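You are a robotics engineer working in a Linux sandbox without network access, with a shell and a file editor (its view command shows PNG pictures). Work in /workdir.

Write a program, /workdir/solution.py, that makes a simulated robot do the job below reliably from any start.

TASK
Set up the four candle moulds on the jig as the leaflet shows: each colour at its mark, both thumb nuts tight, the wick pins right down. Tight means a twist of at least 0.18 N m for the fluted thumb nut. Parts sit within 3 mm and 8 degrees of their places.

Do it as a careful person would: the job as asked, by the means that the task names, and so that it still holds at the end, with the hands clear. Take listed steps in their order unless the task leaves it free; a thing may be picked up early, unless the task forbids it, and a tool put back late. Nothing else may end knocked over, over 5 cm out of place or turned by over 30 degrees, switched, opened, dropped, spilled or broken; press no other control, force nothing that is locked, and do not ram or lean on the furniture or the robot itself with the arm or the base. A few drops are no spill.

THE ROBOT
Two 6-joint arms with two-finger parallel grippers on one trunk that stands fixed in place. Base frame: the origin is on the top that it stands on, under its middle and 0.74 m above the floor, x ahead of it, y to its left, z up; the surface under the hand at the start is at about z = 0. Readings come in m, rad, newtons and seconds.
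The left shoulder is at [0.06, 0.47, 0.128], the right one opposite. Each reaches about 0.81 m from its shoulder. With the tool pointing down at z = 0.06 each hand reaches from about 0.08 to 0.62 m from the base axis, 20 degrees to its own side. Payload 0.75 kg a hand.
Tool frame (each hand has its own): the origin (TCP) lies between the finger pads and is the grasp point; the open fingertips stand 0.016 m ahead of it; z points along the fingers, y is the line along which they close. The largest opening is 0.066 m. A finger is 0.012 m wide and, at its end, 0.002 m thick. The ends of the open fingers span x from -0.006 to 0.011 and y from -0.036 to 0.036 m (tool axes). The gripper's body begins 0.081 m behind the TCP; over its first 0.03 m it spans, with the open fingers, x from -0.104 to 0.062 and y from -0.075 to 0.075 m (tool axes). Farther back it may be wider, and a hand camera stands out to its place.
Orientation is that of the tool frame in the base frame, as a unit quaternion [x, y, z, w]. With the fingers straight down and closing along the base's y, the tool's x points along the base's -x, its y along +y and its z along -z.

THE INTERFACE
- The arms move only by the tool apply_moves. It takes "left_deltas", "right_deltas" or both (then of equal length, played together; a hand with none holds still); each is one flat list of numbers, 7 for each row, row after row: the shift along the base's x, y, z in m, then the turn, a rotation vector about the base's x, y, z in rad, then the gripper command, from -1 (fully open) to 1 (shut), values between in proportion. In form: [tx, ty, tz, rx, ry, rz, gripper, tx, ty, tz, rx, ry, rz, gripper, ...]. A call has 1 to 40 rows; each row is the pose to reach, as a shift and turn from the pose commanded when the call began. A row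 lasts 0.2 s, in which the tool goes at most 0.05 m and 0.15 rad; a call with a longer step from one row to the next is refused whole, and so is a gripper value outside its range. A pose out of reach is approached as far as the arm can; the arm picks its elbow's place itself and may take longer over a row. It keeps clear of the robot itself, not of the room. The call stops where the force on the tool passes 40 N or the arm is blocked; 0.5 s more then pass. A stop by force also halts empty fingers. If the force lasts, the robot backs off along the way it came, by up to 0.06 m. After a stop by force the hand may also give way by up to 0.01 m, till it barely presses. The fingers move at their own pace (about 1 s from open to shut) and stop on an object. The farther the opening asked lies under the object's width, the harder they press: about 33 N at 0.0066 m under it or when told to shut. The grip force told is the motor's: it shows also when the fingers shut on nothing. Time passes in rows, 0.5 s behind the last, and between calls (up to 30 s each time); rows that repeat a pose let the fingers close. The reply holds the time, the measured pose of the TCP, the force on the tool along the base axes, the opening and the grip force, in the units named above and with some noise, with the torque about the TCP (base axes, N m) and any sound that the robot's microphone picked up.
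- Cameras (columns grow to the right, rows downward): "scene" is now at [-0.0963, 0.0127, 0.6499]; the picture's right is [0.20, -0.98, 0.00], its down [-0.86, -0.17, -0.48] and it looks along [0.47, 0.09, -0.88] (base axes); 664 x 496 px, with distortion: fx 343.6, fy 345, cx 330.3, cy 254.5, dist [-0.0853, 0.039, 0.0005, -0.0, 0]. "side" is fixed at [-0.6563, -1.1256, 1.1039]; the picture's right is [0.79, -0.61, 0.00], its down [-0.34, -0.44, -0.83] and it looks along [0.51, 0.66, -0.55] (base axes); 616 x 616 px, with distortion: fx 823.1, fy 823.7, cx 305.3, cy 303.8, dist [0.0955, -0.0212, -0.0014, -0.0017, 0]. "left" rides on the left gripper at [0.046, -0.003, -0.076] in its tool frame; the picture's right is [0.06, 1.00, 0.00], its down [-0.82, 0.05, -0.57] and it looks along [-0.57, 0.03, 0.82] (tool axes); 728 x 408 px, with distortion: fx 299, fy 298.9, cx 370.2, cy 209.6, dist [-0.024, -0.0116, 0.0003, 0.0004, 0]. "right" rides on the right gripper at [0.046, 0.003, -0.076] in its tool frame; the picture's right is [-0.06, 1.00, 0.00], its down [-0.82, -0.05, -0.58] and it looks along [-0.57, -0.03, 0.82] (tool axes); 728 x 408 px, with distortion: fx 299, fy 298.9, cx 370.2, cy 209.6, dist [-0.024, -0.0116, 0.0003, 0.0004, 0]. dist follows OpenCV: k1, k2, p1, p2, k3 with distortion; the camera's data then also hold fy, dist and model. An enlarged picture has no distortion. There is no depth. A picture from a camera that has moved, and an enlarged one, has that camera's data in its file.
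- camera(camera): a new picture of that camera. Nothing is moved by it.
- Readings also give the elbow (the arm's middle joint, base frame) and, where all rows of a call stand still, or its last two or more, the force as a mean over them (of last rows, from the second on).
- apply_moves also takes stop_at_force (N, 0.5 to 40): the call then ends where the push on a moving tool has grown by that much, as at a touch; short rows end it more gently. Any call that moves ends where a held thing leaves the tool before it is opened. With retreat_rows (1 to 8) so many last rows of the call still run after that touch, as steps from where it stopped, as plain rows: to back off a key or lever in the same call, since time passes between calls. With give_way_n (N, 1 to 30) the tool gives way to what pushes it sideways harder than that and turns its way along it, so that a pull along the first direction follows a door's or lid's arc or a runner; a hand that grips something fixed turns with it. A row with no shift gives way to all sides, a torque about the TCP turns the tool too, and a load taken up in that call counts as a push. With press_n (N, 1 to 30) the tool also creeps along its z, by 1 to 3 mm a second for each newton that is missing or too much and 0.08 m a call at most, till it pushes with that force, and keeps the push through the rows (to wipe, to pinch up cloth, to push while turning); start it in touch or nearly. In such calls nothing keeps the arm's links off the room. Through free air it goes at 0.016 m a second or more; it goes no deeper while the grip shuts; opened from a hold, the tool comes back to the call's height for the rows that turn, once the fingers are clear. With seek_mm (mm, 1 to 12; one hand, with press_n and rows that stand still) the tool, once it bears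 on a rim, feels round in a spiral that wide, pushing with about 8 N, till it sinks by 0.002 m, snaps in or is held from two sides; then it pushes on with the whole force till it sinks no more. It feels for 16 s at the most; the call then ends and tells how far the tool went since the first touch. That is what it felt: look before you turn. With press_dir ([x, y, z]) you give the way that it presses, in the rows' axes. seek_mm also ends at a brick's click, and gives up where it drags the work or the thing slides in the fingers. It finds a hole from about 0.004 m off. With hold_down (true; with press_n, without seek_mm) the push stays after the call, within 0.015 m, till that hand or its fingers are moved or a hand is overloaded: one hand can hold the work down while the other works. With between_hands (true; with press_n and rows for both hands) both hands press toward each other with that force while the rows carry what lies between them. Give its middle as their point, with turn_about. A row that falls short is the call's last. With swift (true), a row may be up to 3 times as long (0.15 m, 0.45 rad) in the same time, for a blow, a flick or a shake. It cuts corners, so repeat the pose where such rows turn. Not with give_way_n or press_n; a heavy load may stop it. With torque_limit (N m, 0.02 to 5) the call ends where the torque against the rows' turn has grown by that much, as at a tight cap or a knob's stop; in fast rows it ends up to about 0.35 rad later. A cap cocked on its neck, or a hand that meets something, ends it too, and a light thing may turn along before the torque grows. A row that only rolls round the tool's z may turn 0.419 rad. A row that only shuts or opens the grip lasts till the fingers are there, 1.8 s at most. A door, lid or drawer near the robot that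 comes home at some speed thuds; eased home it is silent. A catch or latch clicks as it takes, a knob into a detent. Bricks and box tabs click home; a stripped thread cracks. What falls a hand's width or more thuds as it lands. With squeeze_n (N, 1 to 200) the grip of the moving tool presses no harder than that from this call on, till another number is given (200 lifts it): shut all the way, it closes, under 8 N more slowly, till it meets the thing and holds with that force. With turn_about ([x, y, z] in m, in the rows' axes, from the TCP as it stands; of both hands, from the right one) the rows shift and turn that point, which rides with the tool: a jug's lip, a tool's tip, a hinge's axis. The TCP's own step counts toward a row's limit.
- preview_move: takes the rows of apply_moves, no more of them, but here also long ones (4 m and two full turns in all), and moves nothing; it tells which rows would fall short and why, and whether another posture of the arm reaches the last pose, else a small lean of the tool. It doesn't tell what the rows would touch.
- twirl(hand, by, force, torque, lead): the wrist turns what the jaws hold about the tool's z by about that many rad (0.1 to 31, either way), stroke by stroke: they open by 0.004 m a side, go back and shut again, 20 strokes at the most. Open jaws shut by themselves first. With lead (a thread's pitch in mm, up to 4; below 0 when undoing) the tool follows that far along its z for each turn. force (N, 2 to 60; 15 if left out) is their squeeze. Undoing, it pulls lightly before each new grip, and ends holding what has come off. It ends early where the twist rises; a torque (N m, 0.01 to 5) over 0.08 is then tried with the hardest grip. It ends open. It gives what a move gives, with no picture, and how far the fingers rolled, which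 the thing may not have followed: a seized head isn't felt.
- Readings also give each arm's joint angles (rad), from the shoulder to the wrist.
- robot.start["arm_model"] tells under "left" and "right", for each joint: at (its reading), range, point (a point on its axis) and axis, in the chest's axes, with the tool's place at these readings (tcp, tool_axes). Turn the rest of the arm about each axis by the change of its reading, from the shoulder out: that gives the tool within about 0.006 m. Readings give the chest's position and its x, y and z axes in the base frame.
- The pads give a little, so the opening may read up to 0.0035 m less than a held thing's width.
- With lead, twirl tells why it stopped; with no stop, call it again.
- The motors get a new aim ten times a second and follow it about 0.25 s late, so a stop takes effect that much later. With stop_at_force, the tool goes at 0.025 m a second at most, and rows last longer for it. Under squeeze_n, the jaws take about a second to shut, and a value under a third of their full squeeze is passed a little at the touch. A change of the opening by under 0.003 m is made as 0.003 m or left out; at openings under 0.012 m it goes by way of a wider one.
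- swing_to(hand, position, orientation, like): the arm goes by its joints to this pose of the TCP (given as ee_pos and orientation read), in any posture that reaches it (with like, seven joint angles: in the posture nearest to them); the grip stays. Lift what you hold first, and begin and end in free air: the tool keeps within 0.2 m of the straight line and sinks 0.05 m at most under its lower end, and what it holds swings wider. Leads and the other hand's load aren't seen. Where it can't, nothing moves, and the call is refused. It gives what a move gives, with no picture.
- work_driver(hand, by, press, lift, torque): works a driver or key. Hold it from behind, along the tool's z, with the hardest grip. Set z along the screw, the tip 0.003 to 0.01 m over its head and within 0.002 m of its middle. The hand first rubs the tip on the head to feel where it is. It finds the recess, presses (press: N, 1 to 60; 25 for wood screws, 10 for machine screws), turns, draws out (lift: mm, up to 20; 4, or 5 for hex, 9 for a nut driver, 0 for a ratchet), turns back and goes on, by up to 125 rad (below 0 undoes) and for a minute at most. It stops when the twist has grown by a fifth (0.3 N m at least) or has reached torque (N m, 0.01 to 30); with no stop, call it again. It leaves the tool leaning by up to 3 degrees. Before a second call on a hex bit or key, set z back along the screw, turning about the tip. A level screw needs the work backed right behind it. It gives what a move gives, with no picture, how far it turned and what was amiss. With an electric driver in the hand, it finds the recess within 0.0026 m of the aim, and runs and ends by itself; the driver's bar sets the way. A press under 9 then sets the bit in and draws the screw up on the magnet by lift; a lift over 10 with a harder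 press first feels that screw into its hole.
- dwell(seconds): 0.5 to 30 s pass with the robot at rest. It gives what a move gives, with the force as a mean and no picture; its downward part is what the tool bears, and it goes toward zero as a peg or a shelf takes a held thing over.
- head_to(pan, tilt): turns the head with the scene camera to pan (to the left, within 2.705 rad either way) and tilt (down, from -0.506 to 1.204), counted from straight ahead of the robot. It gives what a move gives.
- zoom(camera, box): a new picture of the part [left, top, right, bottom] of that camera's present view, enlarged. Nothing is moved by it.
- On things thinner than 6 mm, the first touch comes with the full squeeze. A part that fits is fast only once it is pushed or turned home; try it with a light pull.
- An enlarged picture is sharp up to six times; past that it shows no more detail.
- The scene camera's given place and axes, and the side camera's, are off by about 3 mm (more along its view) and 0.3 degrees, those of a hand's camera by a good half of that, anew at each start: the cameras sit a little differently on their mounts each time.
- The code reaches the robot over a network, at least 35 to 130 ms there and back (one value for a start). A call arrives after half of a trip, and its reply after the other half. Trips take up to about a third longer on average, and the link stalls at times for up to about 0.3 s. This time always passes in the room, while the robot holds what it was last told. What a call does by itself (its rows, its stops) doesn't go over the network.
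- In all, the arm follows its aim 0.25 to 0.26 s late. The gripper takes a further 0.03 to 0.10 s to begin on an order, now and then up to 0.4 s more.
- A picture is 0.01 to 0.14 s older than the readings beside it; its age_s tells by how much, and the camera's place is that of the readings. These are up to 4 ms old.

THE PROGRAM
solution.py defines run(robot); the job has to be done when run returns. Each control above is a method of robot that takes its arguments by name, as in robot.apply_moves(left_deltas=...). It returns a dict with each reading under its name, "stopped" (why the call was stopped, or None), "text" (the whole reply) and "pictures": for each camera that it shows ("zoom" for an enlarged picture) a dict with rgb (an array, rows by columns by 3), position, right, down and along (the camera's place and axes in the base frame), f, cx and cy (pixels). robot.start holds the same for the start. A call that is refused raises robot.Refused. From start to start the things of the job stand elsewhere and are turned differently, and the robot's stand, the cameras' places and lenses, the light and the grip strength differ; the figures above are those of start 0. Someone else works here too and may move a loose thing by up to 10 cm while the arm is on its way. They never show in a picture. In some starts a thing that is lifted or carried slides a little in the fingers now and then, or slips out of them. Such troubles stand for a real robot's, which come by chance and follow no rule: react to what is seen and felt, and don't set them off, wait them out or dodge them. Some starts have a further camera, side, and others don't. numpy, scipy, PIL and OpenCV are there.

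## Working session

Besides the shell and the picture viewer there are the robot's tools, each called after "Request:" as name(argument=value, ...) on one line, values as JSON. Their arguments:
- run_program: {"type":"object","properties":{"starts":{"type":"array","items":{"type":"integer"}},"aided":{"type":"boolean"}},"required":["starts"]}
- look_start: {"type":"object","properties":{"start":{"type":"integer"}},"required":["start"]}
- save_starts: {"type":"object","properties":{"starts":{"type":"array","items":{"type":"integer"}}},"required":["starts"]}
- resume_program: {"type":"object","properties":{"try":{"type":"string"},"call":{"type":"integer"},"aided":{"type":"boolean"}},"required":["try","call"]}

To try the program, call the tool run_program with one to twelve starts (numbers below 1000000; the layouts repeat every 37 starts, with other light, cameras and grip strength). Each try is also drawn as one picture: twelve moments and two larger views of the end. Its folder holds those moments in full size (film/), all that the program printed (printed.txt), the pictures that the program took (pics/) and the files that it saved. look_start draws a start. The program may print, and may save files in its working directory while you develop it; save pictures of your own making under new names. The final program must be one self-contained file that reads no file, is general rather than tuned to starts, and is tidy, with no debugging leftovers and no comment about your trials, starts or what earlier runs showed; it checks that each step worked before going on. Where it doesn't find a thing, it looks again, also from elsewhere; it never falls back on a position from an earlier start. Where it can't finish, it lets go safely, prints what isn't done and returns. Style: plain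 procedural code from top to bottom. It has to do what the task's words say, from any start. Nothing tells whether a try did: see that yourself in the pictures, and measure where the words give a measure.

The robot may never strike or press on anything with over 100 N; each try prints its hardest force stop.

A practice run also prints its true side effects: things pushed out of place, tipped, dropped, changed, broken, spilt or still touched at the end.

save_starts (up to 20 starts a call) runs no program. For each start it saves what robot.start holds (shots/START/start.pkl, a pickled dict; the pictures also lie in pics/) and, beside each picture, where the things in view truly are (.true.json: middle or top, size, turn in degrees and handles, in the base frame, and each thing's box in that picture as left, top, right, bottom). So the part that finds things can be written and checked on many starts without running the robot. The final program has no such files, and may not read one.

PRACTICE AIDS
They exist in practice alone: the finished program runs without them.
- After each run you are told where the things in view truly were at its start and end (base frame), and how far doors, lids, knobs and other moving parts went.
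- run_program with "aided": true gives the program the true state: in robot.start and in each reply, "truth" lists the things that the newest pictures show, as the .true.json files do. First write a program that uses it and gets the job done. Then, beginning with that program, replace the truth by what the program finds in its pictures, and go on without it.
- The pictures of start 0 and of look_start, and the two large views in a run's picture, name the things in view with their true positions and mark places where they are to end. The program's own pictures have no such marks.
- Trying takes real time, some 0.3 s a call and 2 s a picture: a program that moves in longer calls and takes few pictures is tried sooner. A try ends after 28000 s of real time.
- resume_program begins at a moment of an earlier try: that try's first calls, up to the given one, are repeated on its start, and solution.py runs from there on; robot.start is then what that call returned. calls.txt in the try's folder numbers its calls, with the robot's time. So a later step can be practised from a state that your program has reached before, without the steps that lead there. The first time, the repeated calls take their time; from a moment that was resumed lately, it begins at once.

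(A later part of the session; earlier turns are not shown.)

```bash
cd /workdir; cat src/j_steps.py
```

```text
# ---------------------------------------------------------------- taking a part

SQUEEZE = {"seal": 25, "tube": 20, "cap": 20, "bar": 30, "nut": 20, "pin": 20}
HELD_DOUBT = np.r_[2.5 * MM, 0.8 * MM, 2.5 * MM, 2.5 * DEG, 4 * DEG, 2.5 * DEG]
SLIDES = [(0, 0, 0), (0, 4, 0), (0, -4, 0), (0, 0, 8), (0, 0, -8), (4, 0, 0), (-4, 0, 0), (0, 8, 0), (0, 13, 0), (8, 0, 0), (-8, 0, 0)]
SLIDES += [(0, z, sign * pitch) for pitch in (16, 26, 36, 48, 60) for sign in (1, -1) for z in (0, 6)]
PIN_SWINGS = [(0, 0, pitch) for pitch in np.arange(-9, 9.1, 1.5)]


def learn_arm(hand):
    """Shows the jig to the hand's camera from several sides, to learn how far the arm's readings are off."""
    side, views, fingers, fits = 1 if hand == "left" else -1, [], False, 0
    x, y = cell["jig"][:2, 3]
    arms[hand]["opening"] = FULL_OPEN
    for heading, out in ((-90, 0.1), (-20, 0.1), (-180, 0.13), (-135, 0.06), (-60, 0.16), (90, 0.0)):
        if fits < 3:
            travel(hand, make_pose([x, side * np.clip(side * y + out, 0.03, 0.4), 0.19], attitude(side * heading * DEG)), 0.19)
            views.append(snap(hand))
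            fingers = fingers or find_fingers(hand, views)
            fits += take_bearings(hand, views[-1], fixed_bodies(), loose_bodies()) > 0.55
    arms[hand]["knows jig"] = fits > 1
    if fits < 2:
        raise Trouble(f"the {hand} hand's camera does not find the jig")


def take_turn(hand):
    """Gets the other hand out of the way and this one ready."""
    park(HANDS[hand == "left"])
    if not arms[hand]["knows jig"]:
        learn_arm(hand)


def measure(hand, view, part, guess, doubt, least):
    """Fits a part in the hand camera's picture, beginning from a guess; tells whether the least share of its edges fitted.

    What the part's doubt cannot account for is taken as the arm's error.
    """
    tool, middle = tool_pose(hand), middle_of(*body_of(part))
    M = about(tool[:3, 3] - middle)
    prior = arm_doubt(hand) + M @ np.diag(np.square(doubt)) @ M.T
    view["pose"] = tool @ arms[hand]["eye"]
    others, guess = near(all_bodies(part), middle, 0.1) + [hand_body(hand)], like(part, guess, part["pose"])
    motion, share, cov = fit_edges([view], [(part["model"], guess)], prior, others, tool[:3, 3], (8, 6, 4, 3, 2, 2),
                                   part["pose"] @ inverse(guess))
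    if share > least:
        learn_pose(hand, motion @ guess @ inverse(part["pose"]), prior, cov)
        view["pose"] = tool_pose(hand) @ arms[hand]["eye"]
        part["pose"] = tool_pose(hand) @ inverse(tool) @ motion @ guess
    return share > least


def look_at(hand, part, radius):
    """Measures anew a part that is about to be taken; it may have moved by up to the radius."""
    view, middle, pose = snap(hand), middle_of(*body_of(part)), part["pose"]
    rests = lowest_of(part, pose) - floor_at(middle) < 1.5 * MM
    level = lean_of(pose) < 1.5 * DEG and (rests or part["kind"] == "pin")
    lean = (0.2 if level else 3) * DEG
    doubt, guesses = [3 * MM, 3 * MM, (0.3 if level or rests else 1.5) * MM, lean, lean, 4 * DEG], [pose]
    if radius:
        stances = [make_pose([0, 0, 0], rot_z(yaw)) @ pose for yaw in np.array([0, 9, -9] if period_of(part) or not level else [0]) * DEG]
        found = spot_part(view, part, stances, middle, radius, near(all_bodies(part), middle, 0.1) + [hand_body(hand)],
                          loose=(4 * MM, 1.5 * DEG + lean), count=4)
        guesses = [fit for score, fit in found if score > 0.2 and length(middle_of(part["model"], fit) - middle) < radius][:2] + guesses
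    if not any(measure(hand, view, part, guess, doubt, 0.6 if radius and level else 0.5) for guess in guesses):
        part["mishaps"] += 1
        lose(part)
        raise Trouble(f"the {part['name']} is not where it was")


def come_down(hand, goal, side, height, hop=10 * MM):
    """Glides down to a pose, and again from a little above until the tool is near enough; tells how far off it has stayed."""
    for attempt in range(4):
        if attempt:
            glide(hand, shifted(goal, -hop * goal[:3, 2]))
        glide(hand, goal, 6 * MM)
        off = gap(goal, tool_pose(hand))
        if length(off[:2]) < side and abs(off[2]) < height:
            break
    return length(off[:3])


def backed(tool, distance):
    return shifted(tool, -distance * tool[:3, 2])


def take(hand, part, grip):
    """Looks at a part from above and from close by, closes the fingers on it, and lifts it clear.

    Tells whether it did: a part that is found to have moved needs another plan first.
    """
    arm, points = arms[hand], obstacles(but=part)
    part["pose"], hold = grip["pose"], inverse(grip["pose"]) @ grip["tool"]
    local = carry(inverse(hold), part["model"]["points"])
    depth = np.clip(TIP - local[np.abs(local[:, 0]) < 32 * MM, 2].min(), 5 * MM, 45 * MM)
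    for back in np.arange(0.04, 0.15, 0.02) + depth:
        hover = backed(grip["tool"], back)
        if clearance(hover, grip["opening"], points) > 15 * MM or margin_of(joints_for(hand, hover)) < 0.05:
            break
    arm["opening"] = grip["opening"]
    travel(hand, hover, OVER_ALL + TIP)
    look_at(hand, part, 25 * MM)
    moved = gap(part["pose"] @ hold, grip["tool"])
    if length(moved[:3]) > 7 * MM or length(moved[3:]) > 12 * DEG:
        return False
    glide(hand, backed(part["pose"] @ hold, depth + 6 * MM), 0.012)
    look_at(hand, part, 0)
    part["mishaps"] += 1
    if come_down(hand, off_the_floor(part["pose"] @ hold, grip["width"]), 1.8 * MM, 1.2 * MM) < 5 * MM:
        set_fingers(hand, 0, squeeze_n=SQUEEZE[part["kind"]])
    if arm["opening"] or not width_of(part) - 5 * MM < arm["width"] < grip["width"] + 2.5 * MM:
        set_fingers(hand, max(grip["opening"], arm["width"] + 4 * MM))
        glide(hand, backed(tool_pose(hand), back), 0.012, free=False)
        raise Trouble(f"the fingers have not closed on the {part['name']}")
    tool, stood = tool_pose(hand), part["pose"]
    arm["holds"], arm["grip"], part["mishaps"] = part, centred(part, inverse(tool) @ stood, arm["width"]), 2
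    lose(part)
    drive(hand, along_line(hand, tool, shifted(tool, [0, 0, rise_at(part, stood)]), arm["q"][5])[1:], free=False)
    check_held(hand, snap(hand))
    return True


def centred(part, grip, width):
    """A part's pose in the tool frame once the pads, at this width, have pushed it into their middle and laid themselves on it."""
    up, across = grip[:3, 2] * [1, 0, 1] / length(grip[[0, 2], 2]), np.array([0, 1.0, 0])
    square = make_pose([0, 0, 0], np.c_[across, np.cross(up, across), up])
    spin, on_flats = yaw_of(inverse(square) @ grip), SIDES.get(part["colour"]) and width < width_of(part) + 1 * MM
    square, pinch = spun(square, spin - wrap(spin, period_of(part) if on_flats else 15 * DEG)), [0, 0, PINCH_Z[part["kind"]] * MM]
    x, y, z = carry(grip, pinch)
    return shifted(square, [x, np.sign(y) * offset_of(part), z] - carry(square, pinch))


def fit_held(hand, views, others, slides, doubt, reaches, enough):
    """Fits the held part after each of these slides (mm, degrees), until enough of its edges fit; tells whether it was made out."""
    arm, part, best = arms[hand], arms[hand]["holds"], (-np.inf, 0, None)
    pinch = carry(arm["grip"], [0, 0, PINCH_Z[part["kind"]] * MM]) * [1, 0, 1]
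    for x, z, pitch in slides:
        guess = nudged(arm["grip"], np.array([x * MM, 0, z * MM, 0, pitch * DEG, 0]), pinch)
        motion, share, _ = fit_edges(views, [(part["model"], guess)], doubt, others, pinch, reaches)
        score = sum(evidence(view, (part["model"], motion @ guess), others) for view in views) * (1 - abs(pitch) / 150)
        best = max(best, (score, share, motion @ guess), key=lambda fit: (fit[1] > 0.5, fit[0]))
        if best[1] > enough:
            break
    if best[1] > 0.5:
        arm["grip"] = best[2]
    return best[1] > 0.5


def check_held(hand, view):
    """Measures how the part sits in the fingers; how a pin leans is told by an enlarged picture of its point."""
    arm, part, tool = arms[hand], arms[hand]["holds"], tool_pose(hand)
    part["last seen"] = tool[:3, 3]
    if arm["width"] < max(width_of(part) - 6 * MM, 3.5 * MM):
        arm["holds"] = None
        raise Trouble(f"the {part['name']} has slipped out of the fingers")
    view, others = dict(view, pose=arm["eye"]), [hand_body(hand, np.eye(4))]
    if held_pose(hand)[2, 3] < STUD_TOP * MM:
        others += [(model, inverse(tool) @ pose) for model, pose in near(fixed_bodies(), held_pose(hand)[:3, 3], 0.01)]
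    seen = fit_held(hand, [view], others, SLIDES, HELD_DOUBT, (12, 8, 6, 4, 3, 2, 2), 0.7)
    for _ in range(3 if part["kind"] == "pin" else 0):
        point = arm["grip"][:3, 3]
        if unhidden(view["pose"][:3, 3], point[None], others).all() and in_frame(view, project(view, point)):
            seen |= fit_held(hand, [view, close_up(hand, view, point, 25 * MM)], others, PIN_SWINGS, HELD_DOUBT / 2, (8, 5, 3, 2), 1)
        if length(arm["grip"][:3, 3] - point) < 12 * MM:
            break
    return seen


def held_pose(hand):
    return tool_pose(hand) @ arms[hand]["grip"]


# ---------------------------------------------------------------- putting a part down

DODGES = np.array([(0, 0), (0, 0), (1, 0), (-1, 0), (0, 1), (0, -1), (0.8, 0.8), (-0.8, -0.8), (0.8, -0.8), (-0.8, 0.8)]) * 0.8 * MM


def look_ahead(hand):
    """One picture for both the held part and the jig; tells whether the part could be made out."""
    view = snap(hand)
    seen = check_held(hand, view)
    held = arms[hand]["holds"]["model"], held_pose(hand)
    take_bearings(hand, view, fixed_bodies(), near(loose_bodies(), held[1][:3, 3], 0.15) + [held])
    return seen


def plan_put(hand, pose, points, bound=HOPELESS):
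    """The best way to bring the held part to a pose, as it sits in the fingers now."""
    arm = arms[hand]
    return dict(best_grip(hand, arm["holds"], pose, inverse(arm["grip"]), arm["width"] + 1 * MM, points, bound), grip=arm["grip"])


def tool_for(hand, plan, offset):
    """The tool pose that has the held part at an offset from where the plan puts it."""
    grip = arms[hand]["grip"]
    return shifted(like(arms[hand]["holds"], plan["pose"], plan["tool"] @ grip), offset) @ inverse(grip)


def has_turned(hand, plan):
    """Whether the held part has turned in the fingers since a plan was made."""
    return arms[hand]["grip"][:3, 2] @ plan["grip"][:3, 2] < np.cos(8 * DEG)


def bring_over(hand, pose, height):
    """Carries the held part over everything to a height above a pose, and returns the plan for going on down."""
    part = arms[hand]["holds"]
    for _ in range(4):
        plan = plan_put(hand, pose, obstacles())
        if "tool" not in plan:
            break
        goal, local = tool_for(hand, plan, [0, 0, height]), carry(arms[hand]["grip"], part["model"]["points"])
        level = OVER_ALL + 5 * MM + max(TIP, *(-(local @ tool[2, :3]).min() for tool in (tool_pose(hand), goal)))
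        travel(hand, raised(goal, level), level)
        look_ahead(hand)
        if not has_turned(hand, plan):
            goal = tool_for(hand, plan, [0, 0, height])
            drive(hand, along_line(hand, raised(goal, tool_pose(hand)[2, 3] - 0.01), goal, arms[hand]["q"][5]))
            return plan
    raise Trouble(f"the {part['name']} cannot be put down as it sits in the fingers")


def let_go(hand, opening):
    """Takes the push off, opens the fingers and lifts them clear of the part."""
    arm, part = arms[hand], arms[hand]["holds"]
    part["pose"], arm["holds"] = held_pose(hand), None
    set_fingers(hand, opening)
    tool = tool_pose(hand)
    rise = carry(part["pose"], part["model"]["points"])[:, 2].max() - carry(tool, [0, 0, TIP])[2] + 12 * MM
    drive(hand, along_line(hand, tool, shifted(tool, [0, 0, max(rise, 12 * MM)]), arm["q"][5])[1:], free=False)


def put_on_table(hand, stopover):
    """Lowers the held part onto a bare place of the table and lets it go."""
    part = arms[hand]["holds"]
    plan = bring_over(hand, stopover["pose"], 0.02)
    check_held(hand, snap(hand))
    glide(hand, tool_for(hand, plan, [0, 0, -3 * MM]), 4 * MM, free=False)
    let_go(hand, plan["opening"])
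    stood = stands(part["pose"]) and part["pose"][2, 3] < 4 * MM
    part["pose"] = make_pose(part["pose"][:3, 3] * [1, 1, 0], rot_z(yaw_of(part["pose"]))) if stood else None
    part["stopovers"], part["mishaps"] = part["stopovers"] + 1, 0 if stood else 2


def set_aside(hand):
    """Puts what the hand holds on the table, as upright as it can."""
    part, points, best = arms[hand]["holds"], obstacles(), (HOPELESS, None)
    check_held(hand, snap(hand))
    for middle in (None, tool_pose(hand)[:3, 3]):
        for stopover in standing_stopovers(part, points, middle) + leaning_stopovers(part, points, middle):
            price = stopover["price"] + 4 * (middle is not None)
            best = min(best, (price + plan_put(hand, stopover["pose"], points, best[0] - price)["cost"], stopover), key=lambda way: way[0])
    if best[1] is None:
        raise Trouble(f"there is no place to put the {part['name']} down")
    put_on_table(hand, best[1])


def enter(hand, kind, plan, mouth):
    """Aims from close above, and brings the held part down into the mouth of its place; tells whether it went in.

    A seal goes only as far as the finger inside it lets it.
    """
    glide(hand, tool_for(hand, plan, mouth + [0, 0, 9 * MM]), 6 * MM)
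    if not look_ahead(hand):
        raise Trouble(f"the {kind} cannot be made out in the fingers")
    finger_room = fingertips(tool_for(hand, plan, [0, 0, 0]), arms[hand]["width"])[:, 2].min() - plan["pose"][2, 3]
    depth = max(3 * MM, finger_room + 0.6 * MM) if kind == "seal" else 9 * MM
    glide(hand, tool_for(hand, plan, mouth - [0, 0, depth]), 3 * MM, free=False)
    sunk = MOUTH_Z[kind] * MM - held_pose(hand)[2, 3]
    if kind == "seal":
        return sunk > 0.8 * MM and length((held_pose(hand) - plan["pose"])[:2, 3]) < 1.8 * MM
    return sunk > 3.5 * MM


def push_home(hand, kind, plan):
    """Pushes the held part down to its seat, or a nut to the start of its thread; tells whether it has got there."""
    short = NUT_START if kind == "nut" else 0.0
    glide(hand, tool_for(hand, plan, [0, 0, short - MM * (3 if kind == "nut" else 6)]), 5 * MM, free=False)
    look_ahead(hand)
    return held_pose(hand)[2, 3] - plan["pose"][2, 3] < short + 2.5 * MM


def put_on_jig(hand, place):
    """Brings the held part over its place and down into it; where it lands on the rim, it is lifted and aimed again."""
    kind, plan = place["kind"], None
    rise = (MOUTH_Z[kind] - SEAT_Z[kind]) * MM
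    for dodge in DODGES:
        if plan is None or has_turned(hand, plan):
            plan = bring_over(hand, place["pose"], rise + 18 * MM)
            look_ahead(hand)
        if enter(hand, kind, plan, np.r_[dodge, rise]) and (kind == "seal" or push_home(hand, kind, plan)):
            let_go(hand, 14 * MM if kind == "seal" else plan["opening"])
            return
        glide(hand, tool_for(hand, plan, [0, 0, rise + 18 * MM]), 6 * MM, free=False)
    raise Trouble(f"the {place['name']} does not go in")


# ---------------------------------------------------------------- pressing seals, tightening nuts

NUT_START = 7.7 * MM
NUT_OPENING = 41 * MM
WOUND_BACK, WOUND_ON = -2.6, 2.8
TIGHT, TIGHT_ENOUGH = 0.30, 0.26


def press_seal(hand, part, place):
    """A seal may stick askew on its spigot: the fingertips, astride the spigot, push it down. Returns the hand that did."""
    opening, top = 2 * (BORE[part["colour"]] + 2.2) * MM, HEIGHT["seal"] * MM
    part["pose"], plans = like(part, place["pose"], part["pose"]), []
    points, now = obstacles(but=part), tool_pose(hand)
    for other in HANDS:
        for tilt in np.array(TILTS) * DEG:
            R = attitude(90 * DEG, tilt)
            hold = make_pose([0, 0, top + 6.5 * MM * abs(np.sin(tilt))] - R @ [2 * MM, 0, TIP], R)
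            plan = best_grip(other, part, part["pose"], hold, opening - 10 * MM, points, min([HOPELESS] + [cost for cost, *_ in plans]))
            if "tool" in plan:
                plans.append((plan["cost"] + 5 * (other != hand) + 0.5 * length(gap(plan["tool"], now)[3:]), other, plan["tool"]))
    if not plans:
        raise Trouble(f"no hand reaches the {part['name']}")
    _, other, low = min(plans, key=lambda plan: plan[0])
    take_turn(other)
    arms[other]["opening"], over = opening, shifted(low, [0, 0, 28 * MM])
    if other == hand and length(gap(over, now)[3:]) < 12 * DEG and length(gap(over, now)[:2]) < 0.035:
        glide(other, over)
    else:
        travel(other, over, OVER_ALL + TIP)
    for overshoot in (5, 8, 12, 12):
        take_bearings(other, snap(other), fixed_bodies(), [body_of(part)])
        glide(other, shifted(low, [0, 0, 16 * MM]), 6 * MM)
        glide(other, shifted(low, [0, 0, -overshoot * MM]), 3 * MM, free=False)
        down = tool_pose(other)[2, 3] - low[2, 3] < 1.5 * MM
        glide(other, over, 8 * MM, free=False)
        if down:
            break
    return other


def on_stud(place, z, heading):
    """The upright tool pose for a nut that has its foot at the height z."""
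    return make_pose([*place["pose"][:2, 3], z + 4 * MM + TIP], attitude(heading))


def heading_of(tool):
    return np.arctan2(-tool[1, 0], -tool[0, 0])


def roll_to(hand, angle, step, **options):
    """Turns the wrist's last joint alone, by about step a row."""
    arm = arms[hand]
    while abs(angle - arm["command"][5]) > 1e-6:
        turn = np.clip(angle - arm["command"][5], -2.75, 2.75)
        send(hand, [arm["command"] + np.eye(6)[5] * turn], step, **options)


def find_nut(hand, part, place):
    """Measures how high a nut is on its stud, and how it is turned."""
    view, best = snap(hand), (0.5, None)
    take_bearings(hand, view, fixed_bodies(), [body_of(part)])
    for rise in (0, -2 * MM, 2 * MM, -4 * MM, 5 * MM):
        for yaw in (0, 10 * DEG, 20 * DEG) if best[0] < 0.75 else ():
            guess = make_pose([*place["pose"][:2, 3], part["pose"][2, 3] + rise], rot_z(yaw))
            motion, share, _ = fit_edges([view], [(part["model"], guess)], [0.5 * MM, 0.5 * MM, 3 * MM, DEG, DEG, 8 * DEG],
                                         [hand_body(hand)], middle_of(part["model"], guess), (4, 3, 2, 2))
            best = max(best, (share, motion @ guess), key=lambda fit: fit[0])
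    if best[1] is None:
        raise Trouble(f"the {place['name']} is not on its stud")
    part["pose"] = best[1]
    return best[1][2, 3] - place["pose"][2, 3]


def spin_nut(hand, step):
    """One stroke with a light grip; tells whether the nut resisted."""
    set_fingers(hand, 0, squeeze_n=15)
    drive(hand, [joints_for(hand, shifted(tool_pose(hand), [0, 0, -1.2 * MM]), arms[hand]["q"][5])], free=False)
    try:
        roll_to(hand, WOUND_ON, step, torque_limit=0.1)
    except Trouble:
        return True
    return False


def tighten_nut(hand):
    """Turns on in small steps with the hardest grip, until the nut is tight or the fingers slip.

    Tells the greatest twist, as the mean of three steps, that the nut has borne.
    """
    arm, twists, borne = arms[hand], [0.0, 0.0], 0.0
    set_fingers(hand, 0, squeeze_n=200)
    width = arm["width"]
    while len(twists) < 28 and borne < TIGHT and arm["width"] > width - 1.2 * MM:
        send(hand, [arm["command"] + np.eye(6)[5] * (0.025 if twists[-1] < 0.18 else 0.014)] * 3)
        twists.append(arm["twist"])
        borne = max(borne, np.mean(twists[-3:]))
    return borne


def screw_down(part, place):
    """Runs a nut down its stud stroke by stroke, and tightens it. Returns the hand that did."""
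    z = max(part["pose"][2, 3], place["pose"][2, 3])
    hand = min(HANDS, key=lambda hand: length((place["pose"][:3, 3] - SHOULDER[hand])[:2]))
    arm, tries, lows, resisted = arms[hand], 0, 0, False
    take_turn(hand)
    outward = np.arctan2(*(place["pose"][:3, 3] - SHOULDER[hand])[1::-1])
    arm["opening"], over = NUT_OPENING, on_stud(place, z + 25 * MM, outward - WOUND_BACK)
    travel(hand, over, OVER_ALL + TIP)
    for _ in range(24):
        height = find_nut(hand, part, place)
        heading = heading_of(tool_pose(hand)) + arm["q"][5] - WOUND_BACK
        heading += wrap(yaw_of(part["pose"]) - heading, 30 * DEG)
        come_down(hand, on_stud(place, part["pose"][2, 3], heading), 1.5 * MM, 1.5 * MM, 5 * MM)
        lows = lows + 1 if height < 1 * MM else 0
        if (resisted and height < 3.2 * MM) or lows > 2:
            twist, lows = tighten_nut(hand), 0
            resisted, done = twist > 0.15, twist >= (TIGHT if tries < 2 else TIGHT_ENOUGH)
            tries += resisted
        else:
            resisted, done = spin_nut(hand, 0.13 if height < 2.2 * MM else 0.4), False
        set_fingers(hand, NUT_OPENING)
        if done or not arm["in step"]:
            glide(hand, on_stud(place, part["pose"][2, 3] + 25 * MM, heading_of(tool_pose(hand))), 8 * MM, free=False)
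        if done:
            return hand
        if not arm["in step"]:
            regain_command(hand)
        roll_to(hand, WOUND_BACK, 0.4)
    raise Trouble(f"the {place['name']} does not get tight")


def sits(hand, part, place):
    """Looks whether a part that was let go sits in its place."""
    view, part["pose"] = snap(hand), like(part, place["pose"], part["pose"])
    seat = part["pose"]
    take_bearings(hand, view, fixed_bodies(), near(loose_bodies(), seat[:3, 3], 0.15))
    fits = measure(hand, view, part, seat, [1 * MM, 1 * MM, 2 * MM, 2 * DEG, 2 * DEG, 2 * DEG], 0.45 if part["kind"] == "pin" else 0.62)
    off, part["pose"] = gap(part["pose"], seat), seat
    return fits and length(off[:2]) < 2.5 * MM and abs(off[2]) < 2.6 * MM and length(off[3:]) < 6 * DEG


def count_as_seated(part, place):
    part["pose"] = like(part, place["pose"], part["pose"])
    part["seat"], place["part"], part["mishaps"] = place, part, 0


def settle(hand, part, place):
    """Does what is left for a part that is on its place, and checks that it sits there."""
    if part["kind"] == "seal":
        hand = press_seal(hand, part, place)
    if part["kind"] == "nut":
        hand = screw_down(part, place)
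    if not sits(hand, part, place):
        raise Trouble(f"the {place['name']} does not sit in its place")
    count_as_seated(part, place)


def carry_out(move):
    """Makes a move; where it fails, its grip is avoided from then on."""
    hand, part, target = move["hand"], move["part"], move["to"]
    take_turn(hand)
    try:
        if not take(hand, part, move["take"]):
            return
        if "kind" in target:
            put_on_jig(hand, target)
            settle(hand, part, target)
        else:
            put_on_table(hand, target)
    except Trouble:
        failed_grips.append((hand, move["take"]["tool"]))
        raise
```

```bash
cd /workdir; cat src/k_hunt.py src/l_main.py; cat dev/dbg.py dev/rec.py dev/e10.py dev/off.py
```

```text
# ---------------------------------------------------------------- the hunt for a part that may lie anyhow

SEARCH_STEPS = {"seal": (15, 20, 15), "tube": (15, 10, 20), "cap": (15, 20, 20), "bar": (22.5, 30, 8), "nut": (15, 20, 30), "pin": (15, 5, 30)}
LOOKOUT_Z = 0.19


def marks_model():
    model = new_model()
    for y in STATION_Y.values():
        add_solid(model, 4, (7, 18), PLATE_TOP - 2, PLATE_TOP + 2, (-38.1, y))
    return model


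def lookalike_bodies(part):
    """The known things that could be taken for a part by their colour."""
    akin = [other for other in parts if not other["seat"] or (other["colour"] or other["kind"]) == (part["colour"] or part["kind"])]
    return [body_of(other) for other in akin if other["pose"] is not None] + [(marks_model(), cell["jig"])]


def look_down_on(point, eyes, also=()):
    """Takes a picture of a point with a hand's camera, past other things and from another side than the eyes have it."""
    bodies, best = near(all_bodies(), point, 0.15), (HOPELESS, None, None)
    sights = np.array([*point + np.array([[0, 0, 6], [18, 0, 6], [-18, 0, 6], [0, 18, 6], [0, -18, 6]]) * MM, *also])
    for hand, heading, tilt in itertools.product(HANDS, np.arange(0, 360, 30) * DEG, np.array([0, 16, 32, -16, -32]) * DEG):
        R = attitude(heading, tilt)
        eye, ray = R @ arms[hand]["eye"][:3, 3], R @ rot_y(-22 * DEG)[:, 2]
        height = raised(make_pose([0, 0, 0], R), LOOKOUT_Z)[2, 3] + eye[2]
        tool = make_pose(point + ray * (height - point[2]) / ray[2] - eye, R)
        cost = strain(hand, tool, 0) + length(roomy(tool)[:3, 3] - tool[:3, 3]) / MM + 5 * length(tool[:3, 3] - tool_pose(hand)[:3, 3])
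        cost += sum(10 * ramp(ray @ (point - other) / length(point - other), np.cos(45 * DEG), 1) for other in eyes)
        if cost < best[0]:
            local = carry(inverse(tool @ arms[hand]["eye"]), sights)
            seen = unhidden(tool[:3, 3] + eye, sights, bodies + [(hand_model(66), tool)]) & (local[:, 1] > -0.6 * local[:, 2])
            best = min(best, (cost + 15 * np.mean(~seen), hand, tool), key=lambda way: way[0])
    _, hand, tool = best
    if hand is None:
        return None
    take_turn(hand)
    arms[hand]["opening"] = FULL_OPEN
    travel(hand, tool, LOOKOUT_Z)
    view = dict(snap(hand), hand=hand)
    take_bearings(hand, view, fixed_bodies(), loose_bodies())
    return view


def without_fingers(view, hand):
    """A picture of a hand's camera with the fingers painted over in the table's colour."""
    fingers = cv2.GaussianBlur(cv2.dilate(covered(view, [hand_body(hand)], 4), np.ones((11, 11))), (0, 0), 3)[..., None]
    return dict(view, rgb=np.float32(view["rgb"] * (1 - fingers) + fingers * (np.exp(view["wood"]) - 12)), cache={})


def all_turns(part):
    """All the ways that a part can be turned, in steps that the fitting bridges."""
    lean_step, yaw_step, spin_step = np.array(SEARCH_STEPS[part["kind"]]) * DEG
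    spins = turned_stances(np.eye(4), period_of(part), spin_step)
    return [stance @ spin for lean in np.arange(0, (91 if part["kind"] in REVERSIBLE else 181) * DEG, lean_step)
            for stance in turned_stances(make_pose([0, 0, 0], rot_y(lean)), 2 * np.pi, yaw_step / max(np.sin(lean), 1e-3)) for spin in spins]


def crossing(eyes, points):
    """Where the rays from the eyes through the points come nearest to each other."""
    across = [1.001 * np.eye(3) - np.outer(p - eye, p - eye) / length(p - eye) ** 2 for eye, p in zip(eyes, points)]
    return np.linalg.solve(sum(across), sum(A @ p for A, p in zip(across, points)))


def scope_of(part):
    """The middle of a part's colour, how far the part extends from there, and how far off that middle may be guessed."""
    heart = np.array([0, 0, PINCH_Z["pin"] if part["kind"] == "pin" else HEIGHT[part["kind"]] / 2]) * MM
    slack = {"bar": 45, "tube": 30, "seal": 24, "cap": 22}.get(part["kind"], 16) * MM
    return heart, length(part["model"]["points"] - heart).max(), slack


def fit_anyhow(part, views, point):
    """The pose that fits the pictures best for a part that has the middle of its colour near a point, and how well it does."""
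    model, hue, others = part["model"], part["hue"], near(all_bodies(), point, 0.15)
    heart, extent, slack = scope_of(part)
    grain, guesses, best = np.clip(extent / 60, 0.7 * MM, 1.1 * MM), [], (-np.inf, 0, None)
    patches = [patch_of(view, point, extent + slack + 6 * grain, grain) for view in views]
    for turn in all_turns(part):
        pose = shifted(turn, point - carry(turn, heart))
        slid = [slid_onto(patch, hue, model, pose, point[2], int(slack / grain)) for patch in patches]
        middle = crossing([view["pose"][:3, 3] for view in views], [carry(fit, heart) for _, fit in slid])
        pose = shifted(pose, middle - point)
        guesses.append((sum(score for score, _ in slid) - ramp(lowest_of(part, pose), -8 * MM, -20 * MM), pose))
    patches = [patch_of(view, point, extent + slack, grain / 2) for view in views]
    for _, pose in sorted(guesses, key=lambda guess: -guess[0])[:24]:
        pose = fit_edges(patches, [(model, pose)], [4 * MM] * 3 + [10 * DEG] * 3, others, carry(pose, heart), (10, 8, 6, 4, 3, 3))[0] @ pose
        fits = [fit_edges([patch], [(model, pose)], [1.5 * MM] * 3 + [DEG] * 3, others, carry(pose, heart), (4, 2, 2)) for patch in patches]
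        colour = np.mean([max(colour_match(patch, hue, model, fit[0] @ pose, others), 0) for patch, fit in zip(patches, fits)]) ** 0.5
        score = sum(evidence(patch, (model, fit[0] @ pose), others) for patch, fit in zip(patches, fits)) * colour
        if lowest_of(part, pose) > -5 * MM:
            best = max(best, (score, np.mean([fit[1] for fit in fits]) * min(colour / 0.38, 1), pose), key=lambda fit: fit[0])
    return best[1:]


def laid(part, pose):
    """A fitted pose the right way up, and put onto the floor where it all but lies there."""
    pose = flipped(part, pose) if part["kind"] in REVERSIBLE and pose[2, 2] < 0 else pose
    middle = middle_of(part["model"], pose)
    floor = np.r_[middle[:2], floor_at(middle)]
    if lean_of(pose) < 4 * DEG and abs(pose[2, 3] - floor[2]) < 3 * MM:
        return make_pose(floor, rot_z(yaw_of(pose)))
    return resting(part, pose, floor) if lowest_of(part, pose) - floor[2] < 2.5 * MM else pose


def examine(part, eye, point):
    """Finds where on the ray from an eye to a point a part's colour is, and looks there from two sides; tells the pose if it is the part."""
    ray = point + np.outer(np.arange(0, 0.15, 3 * MM), (eye - point) / (eye - point)[2])
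    ray = ray[unhidden(eye, ray, all_bodies()) | (ray[:, 2] > 0.14)]
    point, strength, views = ray[0], -0.1 * ray[:, 2], []
    radius = sum(scope_of(part)[1:])
    for attempt in range(4):
        view = look_down_on(point, [eye] + [view["pose"][:3, 3] for view in views], () if attempt else ray[::5])
        if view is None:
            break
        blur = 0.3 * SPAN[part["kind"]] * view["f"][0] / length(point - view["pose"][:3, 3])
        colour = cv2.GaussianBlur(colour_map(view, part["hue"]) * (1 - covered(view, lookalike_bodies(part), 4)), (0, 0), blur)
        strength = strength + sample(colour, project(view, ray)[None])[0] * in_frame(view, project(view, ray)) * (1 - ray[:, 2])
        aim, point = point, ray[strength.argmax()]
        if length(point - aim) > 0.025:
            views = []
            continue
        views.append(without_fingers(close_up(view["hand"], view, point, radius), view["hand"]))
        if len(views) == 2:
            score, pose = fit_anyhow(part, views, point)
            return laid(part, pose) if score > 0.6 and not is_taken(part, pose, 0.12) else None
    return None


def outlooks(part):
    """Views in which to look for a part: the head's, a hand's of where it was last and of the jig's far side, the head's to both sides."""
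    last = [] if part["last seen"] is None else [part["last seen"] * [1, 1, 0]]
    ahead = np.arctan2(cell["jig"][1, 3], 0.75)
    for where in [ahead, *last, *carry(cell["jig"], [[0.08, 0.1, 0], [0.08, -0.1, 0], [0.19, -0.3, 0]]), ahead + 0.9, ahead - 0.9]:
        for hand in () if np.ndim(where) else HANDS:
            park(hand)
        view = look_down_on(where, [cell["plain"]["pose"][:3, 3]]) if np.ndim(where) else look_round(where, 1.0)
        if view is not None:
            yield view


def find_anyhow(part):
    """Examines the patches of a part's colour that no known thing accounts for, until one is the part."""
    examined = []
    for view in outlooks(part):
        for point in likely_places(view, colour_map(view, part["hue"]), SPAN[part["kind"]], cell["jig"][:3, 3], TABLE_REACH,
                                   5 * MM, 2, lookalike_bodies(part)):
            if len(examined) < 7 and all(length(point - other) > 0.025 for other in examined):
                examined.append(point)
                pose = examine(part, view["pose"][:3, 3], point)
                if pose is not None:
                    return pose
    raise Trouble(f"the {part['name']} is not to be found")


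def hunt(part):
    """Finds a part that is missing. If it is on its place it stays there; a nut is screwed on, and a seal is pressed once more."""
    part["hunts"] += 1
    part["pose"], part["mishaps"] = find_anyhow(part), 1
    for place in places:
        off = gap(part["pose"], like(part, place["pose"], part["pose"]))
        if place["part"] is None and (place["kind"], place["colour"]) == (part["kind"], part["colour"]) and length(off[:2]) < 3 * MM:
            threaded = off[2] < (MOUTH_Z[part["kind"]] - SEAT_Z[part["kind"]]) * MM and length(off[3:]) < 12 * DEG
            if abs(off[2]) < 2 * MM and length(off[3:]) < 5 * DEG and part["kind"] != "nut":
                count_as_seated(part, place)
            elif threaded and (part["kind"] == "nut" or part["kind"] == "seal" and part["hunts"] % 2):
                part["mishaps"] = 2
                settle(HANDS[int(place["pose"][1, 3] < 0)], part, place)


# ---------------------------------------------------------------- the job

MOST_TROUBLES, MOST_HUNTS, MOST_STEPS = 20, 6, 150


def free_hands():
    """After trouble: sets aside what a hand still holds, and opens fingers that are shut on anything else."""
    for hand, arm in arms.items():
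        for _ in range(3):
            try:
                if arm["holds"]:
                    set_aside(hand)
            except (Trouble, cell["robot"].Refused) as trouble:
                print(f"Trouble: {trouble}.")
        try:
            if arm["holds"]:
                let_go(hand, arm["width"] + 12 * MM)
            elif arm["opening"] == 0:
                set_fingers(hand, arm["width"] + 12 * MM)
        except (Trouble, cell["robot"].Refused) as trouble:
            print(f"Trouble: {trouble}.")


def kind_due():
    """The kind of part that the leaflet wants next, if any."""
    return next((place["kind"] for place in places if place["part"] is None), None)


def next_step():
    """Does what is due: a survey at each step of the leaflet and after trouble, the hunt for a missing part, or a move."""
    kind = kind_due()
    if not places or cell["surveyed"] != [kind]:
        survey()
        cell["surveyed"] = [kind_due()]
        return
    due = [part for part in loose_parts() if part["kind"] == kind]
    lost = [part for part in due if part["pose"] is None and (part["hunts"] < 3 or all(other["pose"] is None for other in due))]
    if lost:
        hunt(min(lost, key=lambda part: part["hunts"]))
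        return
    for plan in (next_move, clearing_move):
        move = plan(kind)
        if move["cost"] < 4 * TOO_COSTLY:
            carry_out(move)
            return
    for part in due:
        part["mishaps"] = 2
    raise Trouble(f"no hand gets at a {kind}")


def run(robot):
    cell["robot"], cell["surveyed"], troubles = robot, [], 0
    set_up_arms(robot.start)
    for _ in range(MOST_STEPS):
        if cell["surveyed"] == [None] or troubles == MOST_TROUBLES or any(part["hunts"] > MOST_HUNTS for part in parts):
            break
        try:
            next_step()
        except (Trouble, robot.Refused) as trouble:
            print(f"Trouble: {trouble}.")
            cell["surveyed"], troubles = [], troubles + 1
            free_hands()
    for hand in HANDS:
        try:
            park(hand)
        except (Trouble, robot.Refused) as trouble:
            print(f"Trouble: {trouble}.")
    undone = [place["name"] for place in places if place["part"] is None] if places else ["everything: the jig was not found"]
    print("Not done: " + ", ".join(undone) + "." if undone else "All four moulds are set up.")
import base64, zlib
OUT=open('out.txt','w')
def say(*a):
    OUT.write('%3d %5.0f '%(cell['robot'].n,cell['robot'].t)+' '.join(str(x).replace('\n','') if not isinstance(x,float) else '%.2f'%x for x in a)+'\n'); OUT.flush()
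FITS=[]; SH=[]
_fit_edges=fit_edges
def fit_edges(*a,**k):
    r=_fit_edges(*a,**k); SH.append(float(r[1])); return r
def watch(name,show):
    fn=globals()[name]
    def g(*a,**k):
        ctx={h:(tool_pose(h),arms[h].get('grip')) for h in HANDS}; ctx['i']=len(SH)
        try: r=fn(*a,**k)
        except Exception as e:
            say(name,'raised',repr(e)[:200]); raise
        try: say(name,*show(r,ctx,*a,**k))
        except Exception as e: say(name,'show failed',repr(e))
        return r
    globals()[name]=g
def shares(ctx): return '%.2f/%d'%(max(SH[ctx['i']:]+[0]),len(SH)-ctx['i'])
def keep(tag,hand,view,bodies,others):
    FITS.append(dict(tag=tag,n=cell['robot'].n,hand=hand,pose=view['pose'].copy(),bodies=[(name_of(m),p) for m,p in bodies],others=[(name_of(m),p) for m,p in others],width=arms[hand]['width']))
def name_of(m):
    if m is JIG: return ('jig',None)
    if m is RACK: return ('rack',None)
    for p in parts:
        if p['model'] is m: return (p['kind'],p['colour'])
    return ('hand',None)
def s_glide(r,ctx,hand,goal,*a,**k):
    L=cell['robot'].last
    return hand,'moved',gap(tool_pose(hand),ctx[hand][0])[:3]*1000,'off',gap(tool_pose(hand),goal)*U,'F',L[hand+'_contact_force'],'w',arms[hand]['width']*1000
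def s_bear(r,ctx,hand,view,bodies,others):
    keep('bear',hand,view,bodies,others+[hand_body(hand)]); return hand,float(r),gap(tool_pose(hand),ctx[hand][0])*U
def s_meas(r,ctx,hand,view,part,guess,doubt,least):
    keep('meas',hand,view,[body_of(part)],[hand_body(hand)]); return hand,part['name'],shares(ctx),'arm',gap(tool_pose(hand),ctx[hand][0])*U,'part',part['pose'][:3,3]*1000,float(yaw_of(part['pose'])/DEG),float(lean_of(part['pose'])/DEG)
def s_held(r,ctx,hand,view):
    a=arms[hand]; keep('held',hand,dict(view,pose=a['eye']),[(a['holds']['model'],a['grip'])],[hand_body(hand,np.eye(4))])
    return hand,shares(ctx),'change',gap(a['grip'],ctx[hand][1])*U,'foot',a['grip'][:3,3]*1000,'axis',a['grip'][:3,2]*57.3
def s_ahead(r,ctx,hand):
    T=held_pose(hand); P=min(places,key=lambda p:length(p['pose'][:2,3]-T[:2,3])+(p['kind']!=arms[hand]['holds']['kind']))
    return P['name'],'held off',gap(T,like(arms[hand]['holds'],P['pose'],T))*U
def s_nut(r,ctx,hand,part,place):
    return shares(ctx),(part['pose'][:3,3]-place['pose'][:3,3])*1000,'yaw',float(wrap(yaw_of(part['pose']),30*DEG)/DEG),'lean',float(lean_of(part['pose'])/DEG)
def s_send(hand):
    a=arms[hand]; L=cell['robot'].last
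    return hand,'q5',float(a['q'][5]),'lag',float((a['command'][5]-a['q'][5])*100),'twist',float(a['twist']),'F',L[hand+'_contact_force'],'w',a['width']*1000,'N',a['squeeze'],L.get('heard') or ''
watch('glide',s_glide); watch('take_bearings',s_bear); watch('measure',s_meas); watch('check_held',s_held); watch('look_ahead',s_ahead); watch('find_nut',s_nut)
watch('travel',lambda r,ctx,hand,goal,h:(hand,goal[:3,3]*1000,'off',gap(tool_pose(hand),goal)*U,'q',arms[hand]['q']))
watch('set_fingers',lambda r,ctx,hand,o,**k:(hand,float(o*1000),'w',arms[hand]['width']*1000,'N',arms[hand]['squeeze'],'moved',gap(tool_pose(hand),ctx[hand][0])*U))
watch('find_fingers',lambda r,ctx,hand,v:(hand,r)); watch('regain_command',lambda r,ctx,hand:(hand,arms[hand]['in step'],gap(tool_pose(hand),ctx[hand][0])*U))
watch('spin_nut',lambda r,ctx,hand,step:(r,step,*s_send(hand),'moved',gap(tool_pose(hand),ctx[hand][0])[:3]*1000))
watch('tighten_nut',lambda r,ctx,hand:(float(r),'moved',gap(tool_pose(hand),ctx[hand][0])*U))
watch('bring_over',lambda r,ctx,hand,pose,h:(float(r['cost']),'tool',r['tool'][:3,3]*1000,'tilt',float(-np.arcsin(r['tool'][2,0])/DEG),'head',float(heading_of(r['tool'])/DEG),'q',arms[hand]['q']))
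watch('sits',lambda r,ctx,*a:(r,)); watch('press_seal',lambda r,ctx,*a:(r,)); watch('enter',lambda r,ctx,*a:(r,)); watch('push_home',lambda r,ctx,*a:(r,))
watch('survey',lambda r,ctx:('missing',[p['name'] for p in loose_parts() if p['pose'] is None]))
def desc(part,T): return (None,) if T is None else (middle_of(part['model'],T)*1000,'lean',float(lean_of(T)/DEG),'low',float(lowest_of(part,T)*1000))
def s_any(r,ctx,part,views,point):
    pickle.dump(dict(index=[p is part for p in parts].index(True),kind=part['kind'],colour=part['colour'],point=point,res=r,views=[dict({k:x for k,x in v.items() if k not in('rgb','cache')},jpg=cv2.imencode('.jpg',v['rgb'][:,:,::-1].astype(np.uint8),[cv2.IMWRITE_JPEG_QUALITY,95])[1]) for v in views]),open('any_%d.pkl'%cell['robot'].n,'wb')); save_state()
    return part['name'],float(r[0]),'point',point*1000,*desc(part,r[1])
watch('fit_anyhow',s_any); watch('examine',lambda r,ctx,part,eye,point:(part['name'],point*1000,*desc(part,r)))
watch('look_down_on',lambda r,ctx,point,eyes,*a:(point*1000,None if r is None else (r['hand'],r['pose'][:3,3]*1000)))
watch('hunt',lambda r,ctx,part:(part['name'],bool(part['seat']),*desc(part,part['pose'])))
watch('fit_held',lambda r,ctx,hand,views,*a:(len(views),r,shares(ctx),gap(arms[hand]['grip'],ctx[hand][1])*U))
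_close_up=close_up
def close_up(camera,view,point,radius):
    v=_close_up(camera,view,point,radius); v['n']=cell['robot'].n; return v
DROP=[None]; _drive=drive; _travel=travel; INTRAVEL=[False]
def travel(hand,*a):
    INTRAVEL[0]=True
    try: _travel(hand,*a)
    finally: INTRAVEL[0]=False
def drive(hand,path,*a,**k):
    if DROP[0] is not None and INTRAVEL[0] and arms[hand]['holds'] and len(path)>6:
        z=np.array([tool_pose(hand,q)[2,3] for q in path]); i0=int(np.argmax(z>min(0.17,z.max()-0.005))); i=i0+int(DROP[0]*(len(path)-1-i0)); DROP[0]=None
        _drive(hand,path[:i+1]); arms[hand]['opening']=min(arms[hand]['width']+0.015,0.066); part=arms[hand]['holds']; arms[hand]['holds']=None
        _drive(hand,path[i:i+3]); part['last seen']=tool_pose(hand)[:3,3]; say('DROPPED',part['name'],part['last seen']*1000,cell['robot'].last.get('heard'))
        raise Trouble('injected drop of the '+part['name'])
    _drive(hand,path,*a,**k)
_send=send
def send(hand,commands,*a,**k):
    try: _send(hand,commands,*a,**k)
    finally:
        L=cell['robot'].last
        if L.get('heard'): say('HEARD',L['heard'])
        if cell['robot'].t>LIMIT[0]: LIMIT[0]+=1e9; raise TimeoutError('dev limit')
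    if len(commands)==3 and commands[0] is commands[1]: say('  step',*s_send(hand))
LIMIT=[2100]
def save_state():
    c={k:v for k,v in cell.items() if k not in('robot','plain','overview')}
    c['plain']=dict(cell['plain'],rgb=np.zeros((cell['plain']['rgb'].shape),np.uint8),cache={})
    open('state_%d.bin'%cell['robot'].n,'wb').write(zlib.compress(pickle.dumps((c,arms,parts,places)),6))
def load_state(b):
    c,a,p,q=pickle.loads(zlib.decompress(base64.b64decode(b))); cell.update(c); arms.update(a); parts[:]=p; places[:]=q
    for x in parts: x['model']=part_model(x['kind'],x['colour']); x.setdefault('mishaps',0)
_carry_out=carry_out
def carry_out(move):
    save_state(); T=move['take']['tool']
    say('=====',move['part']['name'],'->',move['to'].get('name','table'),move['hand'],float(move['cost']),'tilt',float(-np.arcsin(T[2,0])/DEG),'cant',float(np.arcsin(T[2,1])/DEG),'head',float(heading_of(T)/DEG),move['take']['opening']*1000,'at',move['part']['pose'][:3,3]*1000,'to',move['to']['pose'][:3,3]*1000)
    _carry_out(move)
_free_hands=free_hands
def free_hands():
    say('TROUBLE',repr(sys.exc_info()[1])[:200]); save_state(); _free_hands()
_check_seats=check_seats
def check_seats(view):
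    save_state(); v=view; cv2.imwrite('pano_%d.jpg'%cell['robot'].n,np.clip(v['rgb'][:,:,::-1],0,255).astype(np.uint8),[cv2.IMWRITE_JPEG_QUALITY,95])
    pickle.dump({k:x for k,x in v.items() if k not in('rgb','cache')},open('pano_%d.pkl'%cell['robot'].n,'wb'))
    _check_seats(view)
import sys, builtins
def print(*a):
    say('PRINT',*a); builtins.print(cell['robot'].n,*[str(x)[:110] for x in a])
def finish():
    pickle.dump(LOG,open('log.pkl','wb')); pickle.dump(FITS,open('fits.pkl','wb'))
    if 'plain' in cell: save_state()
_run=run
def run(robot):
    robot=cell['robot']=Rec(robot)
    try: body(robot)
    except Exception as e: OUT.write(traceback.format_exc()); OUT.flush(); print(repr(e)[:150])
    builtins.print('t',round(robot.t)); finish()
def body(robot): _run(robot)
import pickle, time, traceback
np.set_printoptions(precision=2, suppress=True, linewidth=200)
LOG=[]; U=np.r_[[1000]*3,[57.3]*3]
class Rec:
    def __init__(s,r): s.r=r; s.start=r.start; s.Refused=r.Refused; s.n=0; s.t=0
    def __getattr__(s,name):
        def f(**k):
            s.n+=1; r=getattr(s.r,name)(**k); s.t=r.get('t',s.t)
            d={a:b for a,b in r.items() if a!='pictures'}; d.update(call=name,args=k,n=s.n); LOG.append(d); s.last=r
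            return r
        return f
def finish(): pickle.dump(LOG,open('log.pkl','wb'))
COUNT=5
def cycle(part,rng,drop):
    """drop the part, find it and stand it on the table (a pin: into a spigot)"""
    place=[p for p in places if (p['kind'],p['colour'])==(part['kind'],part['colour']) and p['part'] is None]; place=place[rng.integers(len(place))]
    troubles=0; dropped=not drop
    for step in range(12):
        try:
            if part['pose'] is None: hunt(part); continue
            if part['seat'] or (dropped and part['mishaps']==0 and stands(part['pose']) and part['kind']!='pin' and step): return 'ok'
            if not dropped:
                move=plan_move(part,place); DROP[0]=rng.random()
            elif part['kind']=='pin': move=plan_move(part,place)
            else:
                S=standing_stopovers(part,obstacles(but=part))[:3]; move=min((plan_move(part,s) for s in S),key=lambda m:m['cost'])
            if move['cost']>180: say('NO PLAN',*desc(part,part['pose'])); return 'no plan'
            carry_out(move)
        except (Trouble,cell['robot'].Refused) as t:
            if 'injected' in str(t): dropped=True
            else: troubles+=1; say(t)
            DROP[0]=None; free_hands(); survey()
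            if troubles>1 or 'not to be found' in str(t): return 'failed'
    return 'too long'
def body(robot):
    set_up_arms(robot.start); survey(); rng=np.random.default_rng(int(abs(cell['jig'][1,3])*1e6)); res=[]
    for p in loose_parts():
        if p['pose'] is not None and not stands(p['pose']): res.append((p['name'],'lying',cycle(p,rng,False)))
    for kind in rng.permutation(list(SEAT_Z))[:COUNT]:
        P=[p for p in loose_parts() if p['kind']==kind and p['pose'] is not None]
        if P and robot.t<720: p=P[rng.integers(len(P))]; res.append((p['name'],cycle(p,rng,True))); say('RESULT',res[-1])
    builtins.print(res)
    for h in HANDS: park(h)
# offline helpers: load a saved state of a run and its pictures
from ld import *
exec(src())
import zlib
np.set_printoptions(precision=2, suppress=True, linewidth=200)
U=np.r_[[1000]*3,[57.3]*3]
@functools.cache
def log(run): return {d['n']:d for d in pickle.load(open(f'../runs/{run}/log.pkl','rb'))}
@functools.cache
def files(run):
    N=[n for n,d in log(run).items() if d['call'] in('camera','zoom')]
    F=sorted(glob.glob(f'../runs/{run}/pics/*.png'),key=lambda f:int(os.path.basename(f).split('_')[0]))[-len(N):]
    return dict(zip(N,F))
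def state(run,n):
    c,a,p,q=pickle.loads(zlib.decompress(open(f'../runs/{run}/state_{n}.bin','rb').read())); cell.update(c); arms.update(a); parts[:]=p; places[:]=q
    for x in parts: x['model']=part_model(x['kind'],x['colour']); x.update({k:v for k,v in new_part(x['kind'],x['colour']).items() if k not in x or k=='hue'})
def at(run,n):
    L=log(run); k=max(k for k in L if k<=n and 'left_ee_pos' in L[k]); take_readings(L[k])
def view_at(run,n,hand):
    at(run,n); v=make_view(load(files(run)[n])); v['pose']=tool_pose(hand)@arms[hand]['eye']; return v
def pano(run,n):
    v=pickle.load(open(f'../runs/{run}/pano_{n}.pkl','rb')); v['rgb']=cv2.imread(f'../runs/{run}/pano_{n}.jpg')[:,:,::-1].astype(np.float32); v['cache']={}; return v
def numbers(run,pre): return sorted(int(f.split('_')[-1].split('.')[0]) for f in glob.glob(f'../runs/{run}/{pre}_*') if not f.endswith('.pkl'))
```

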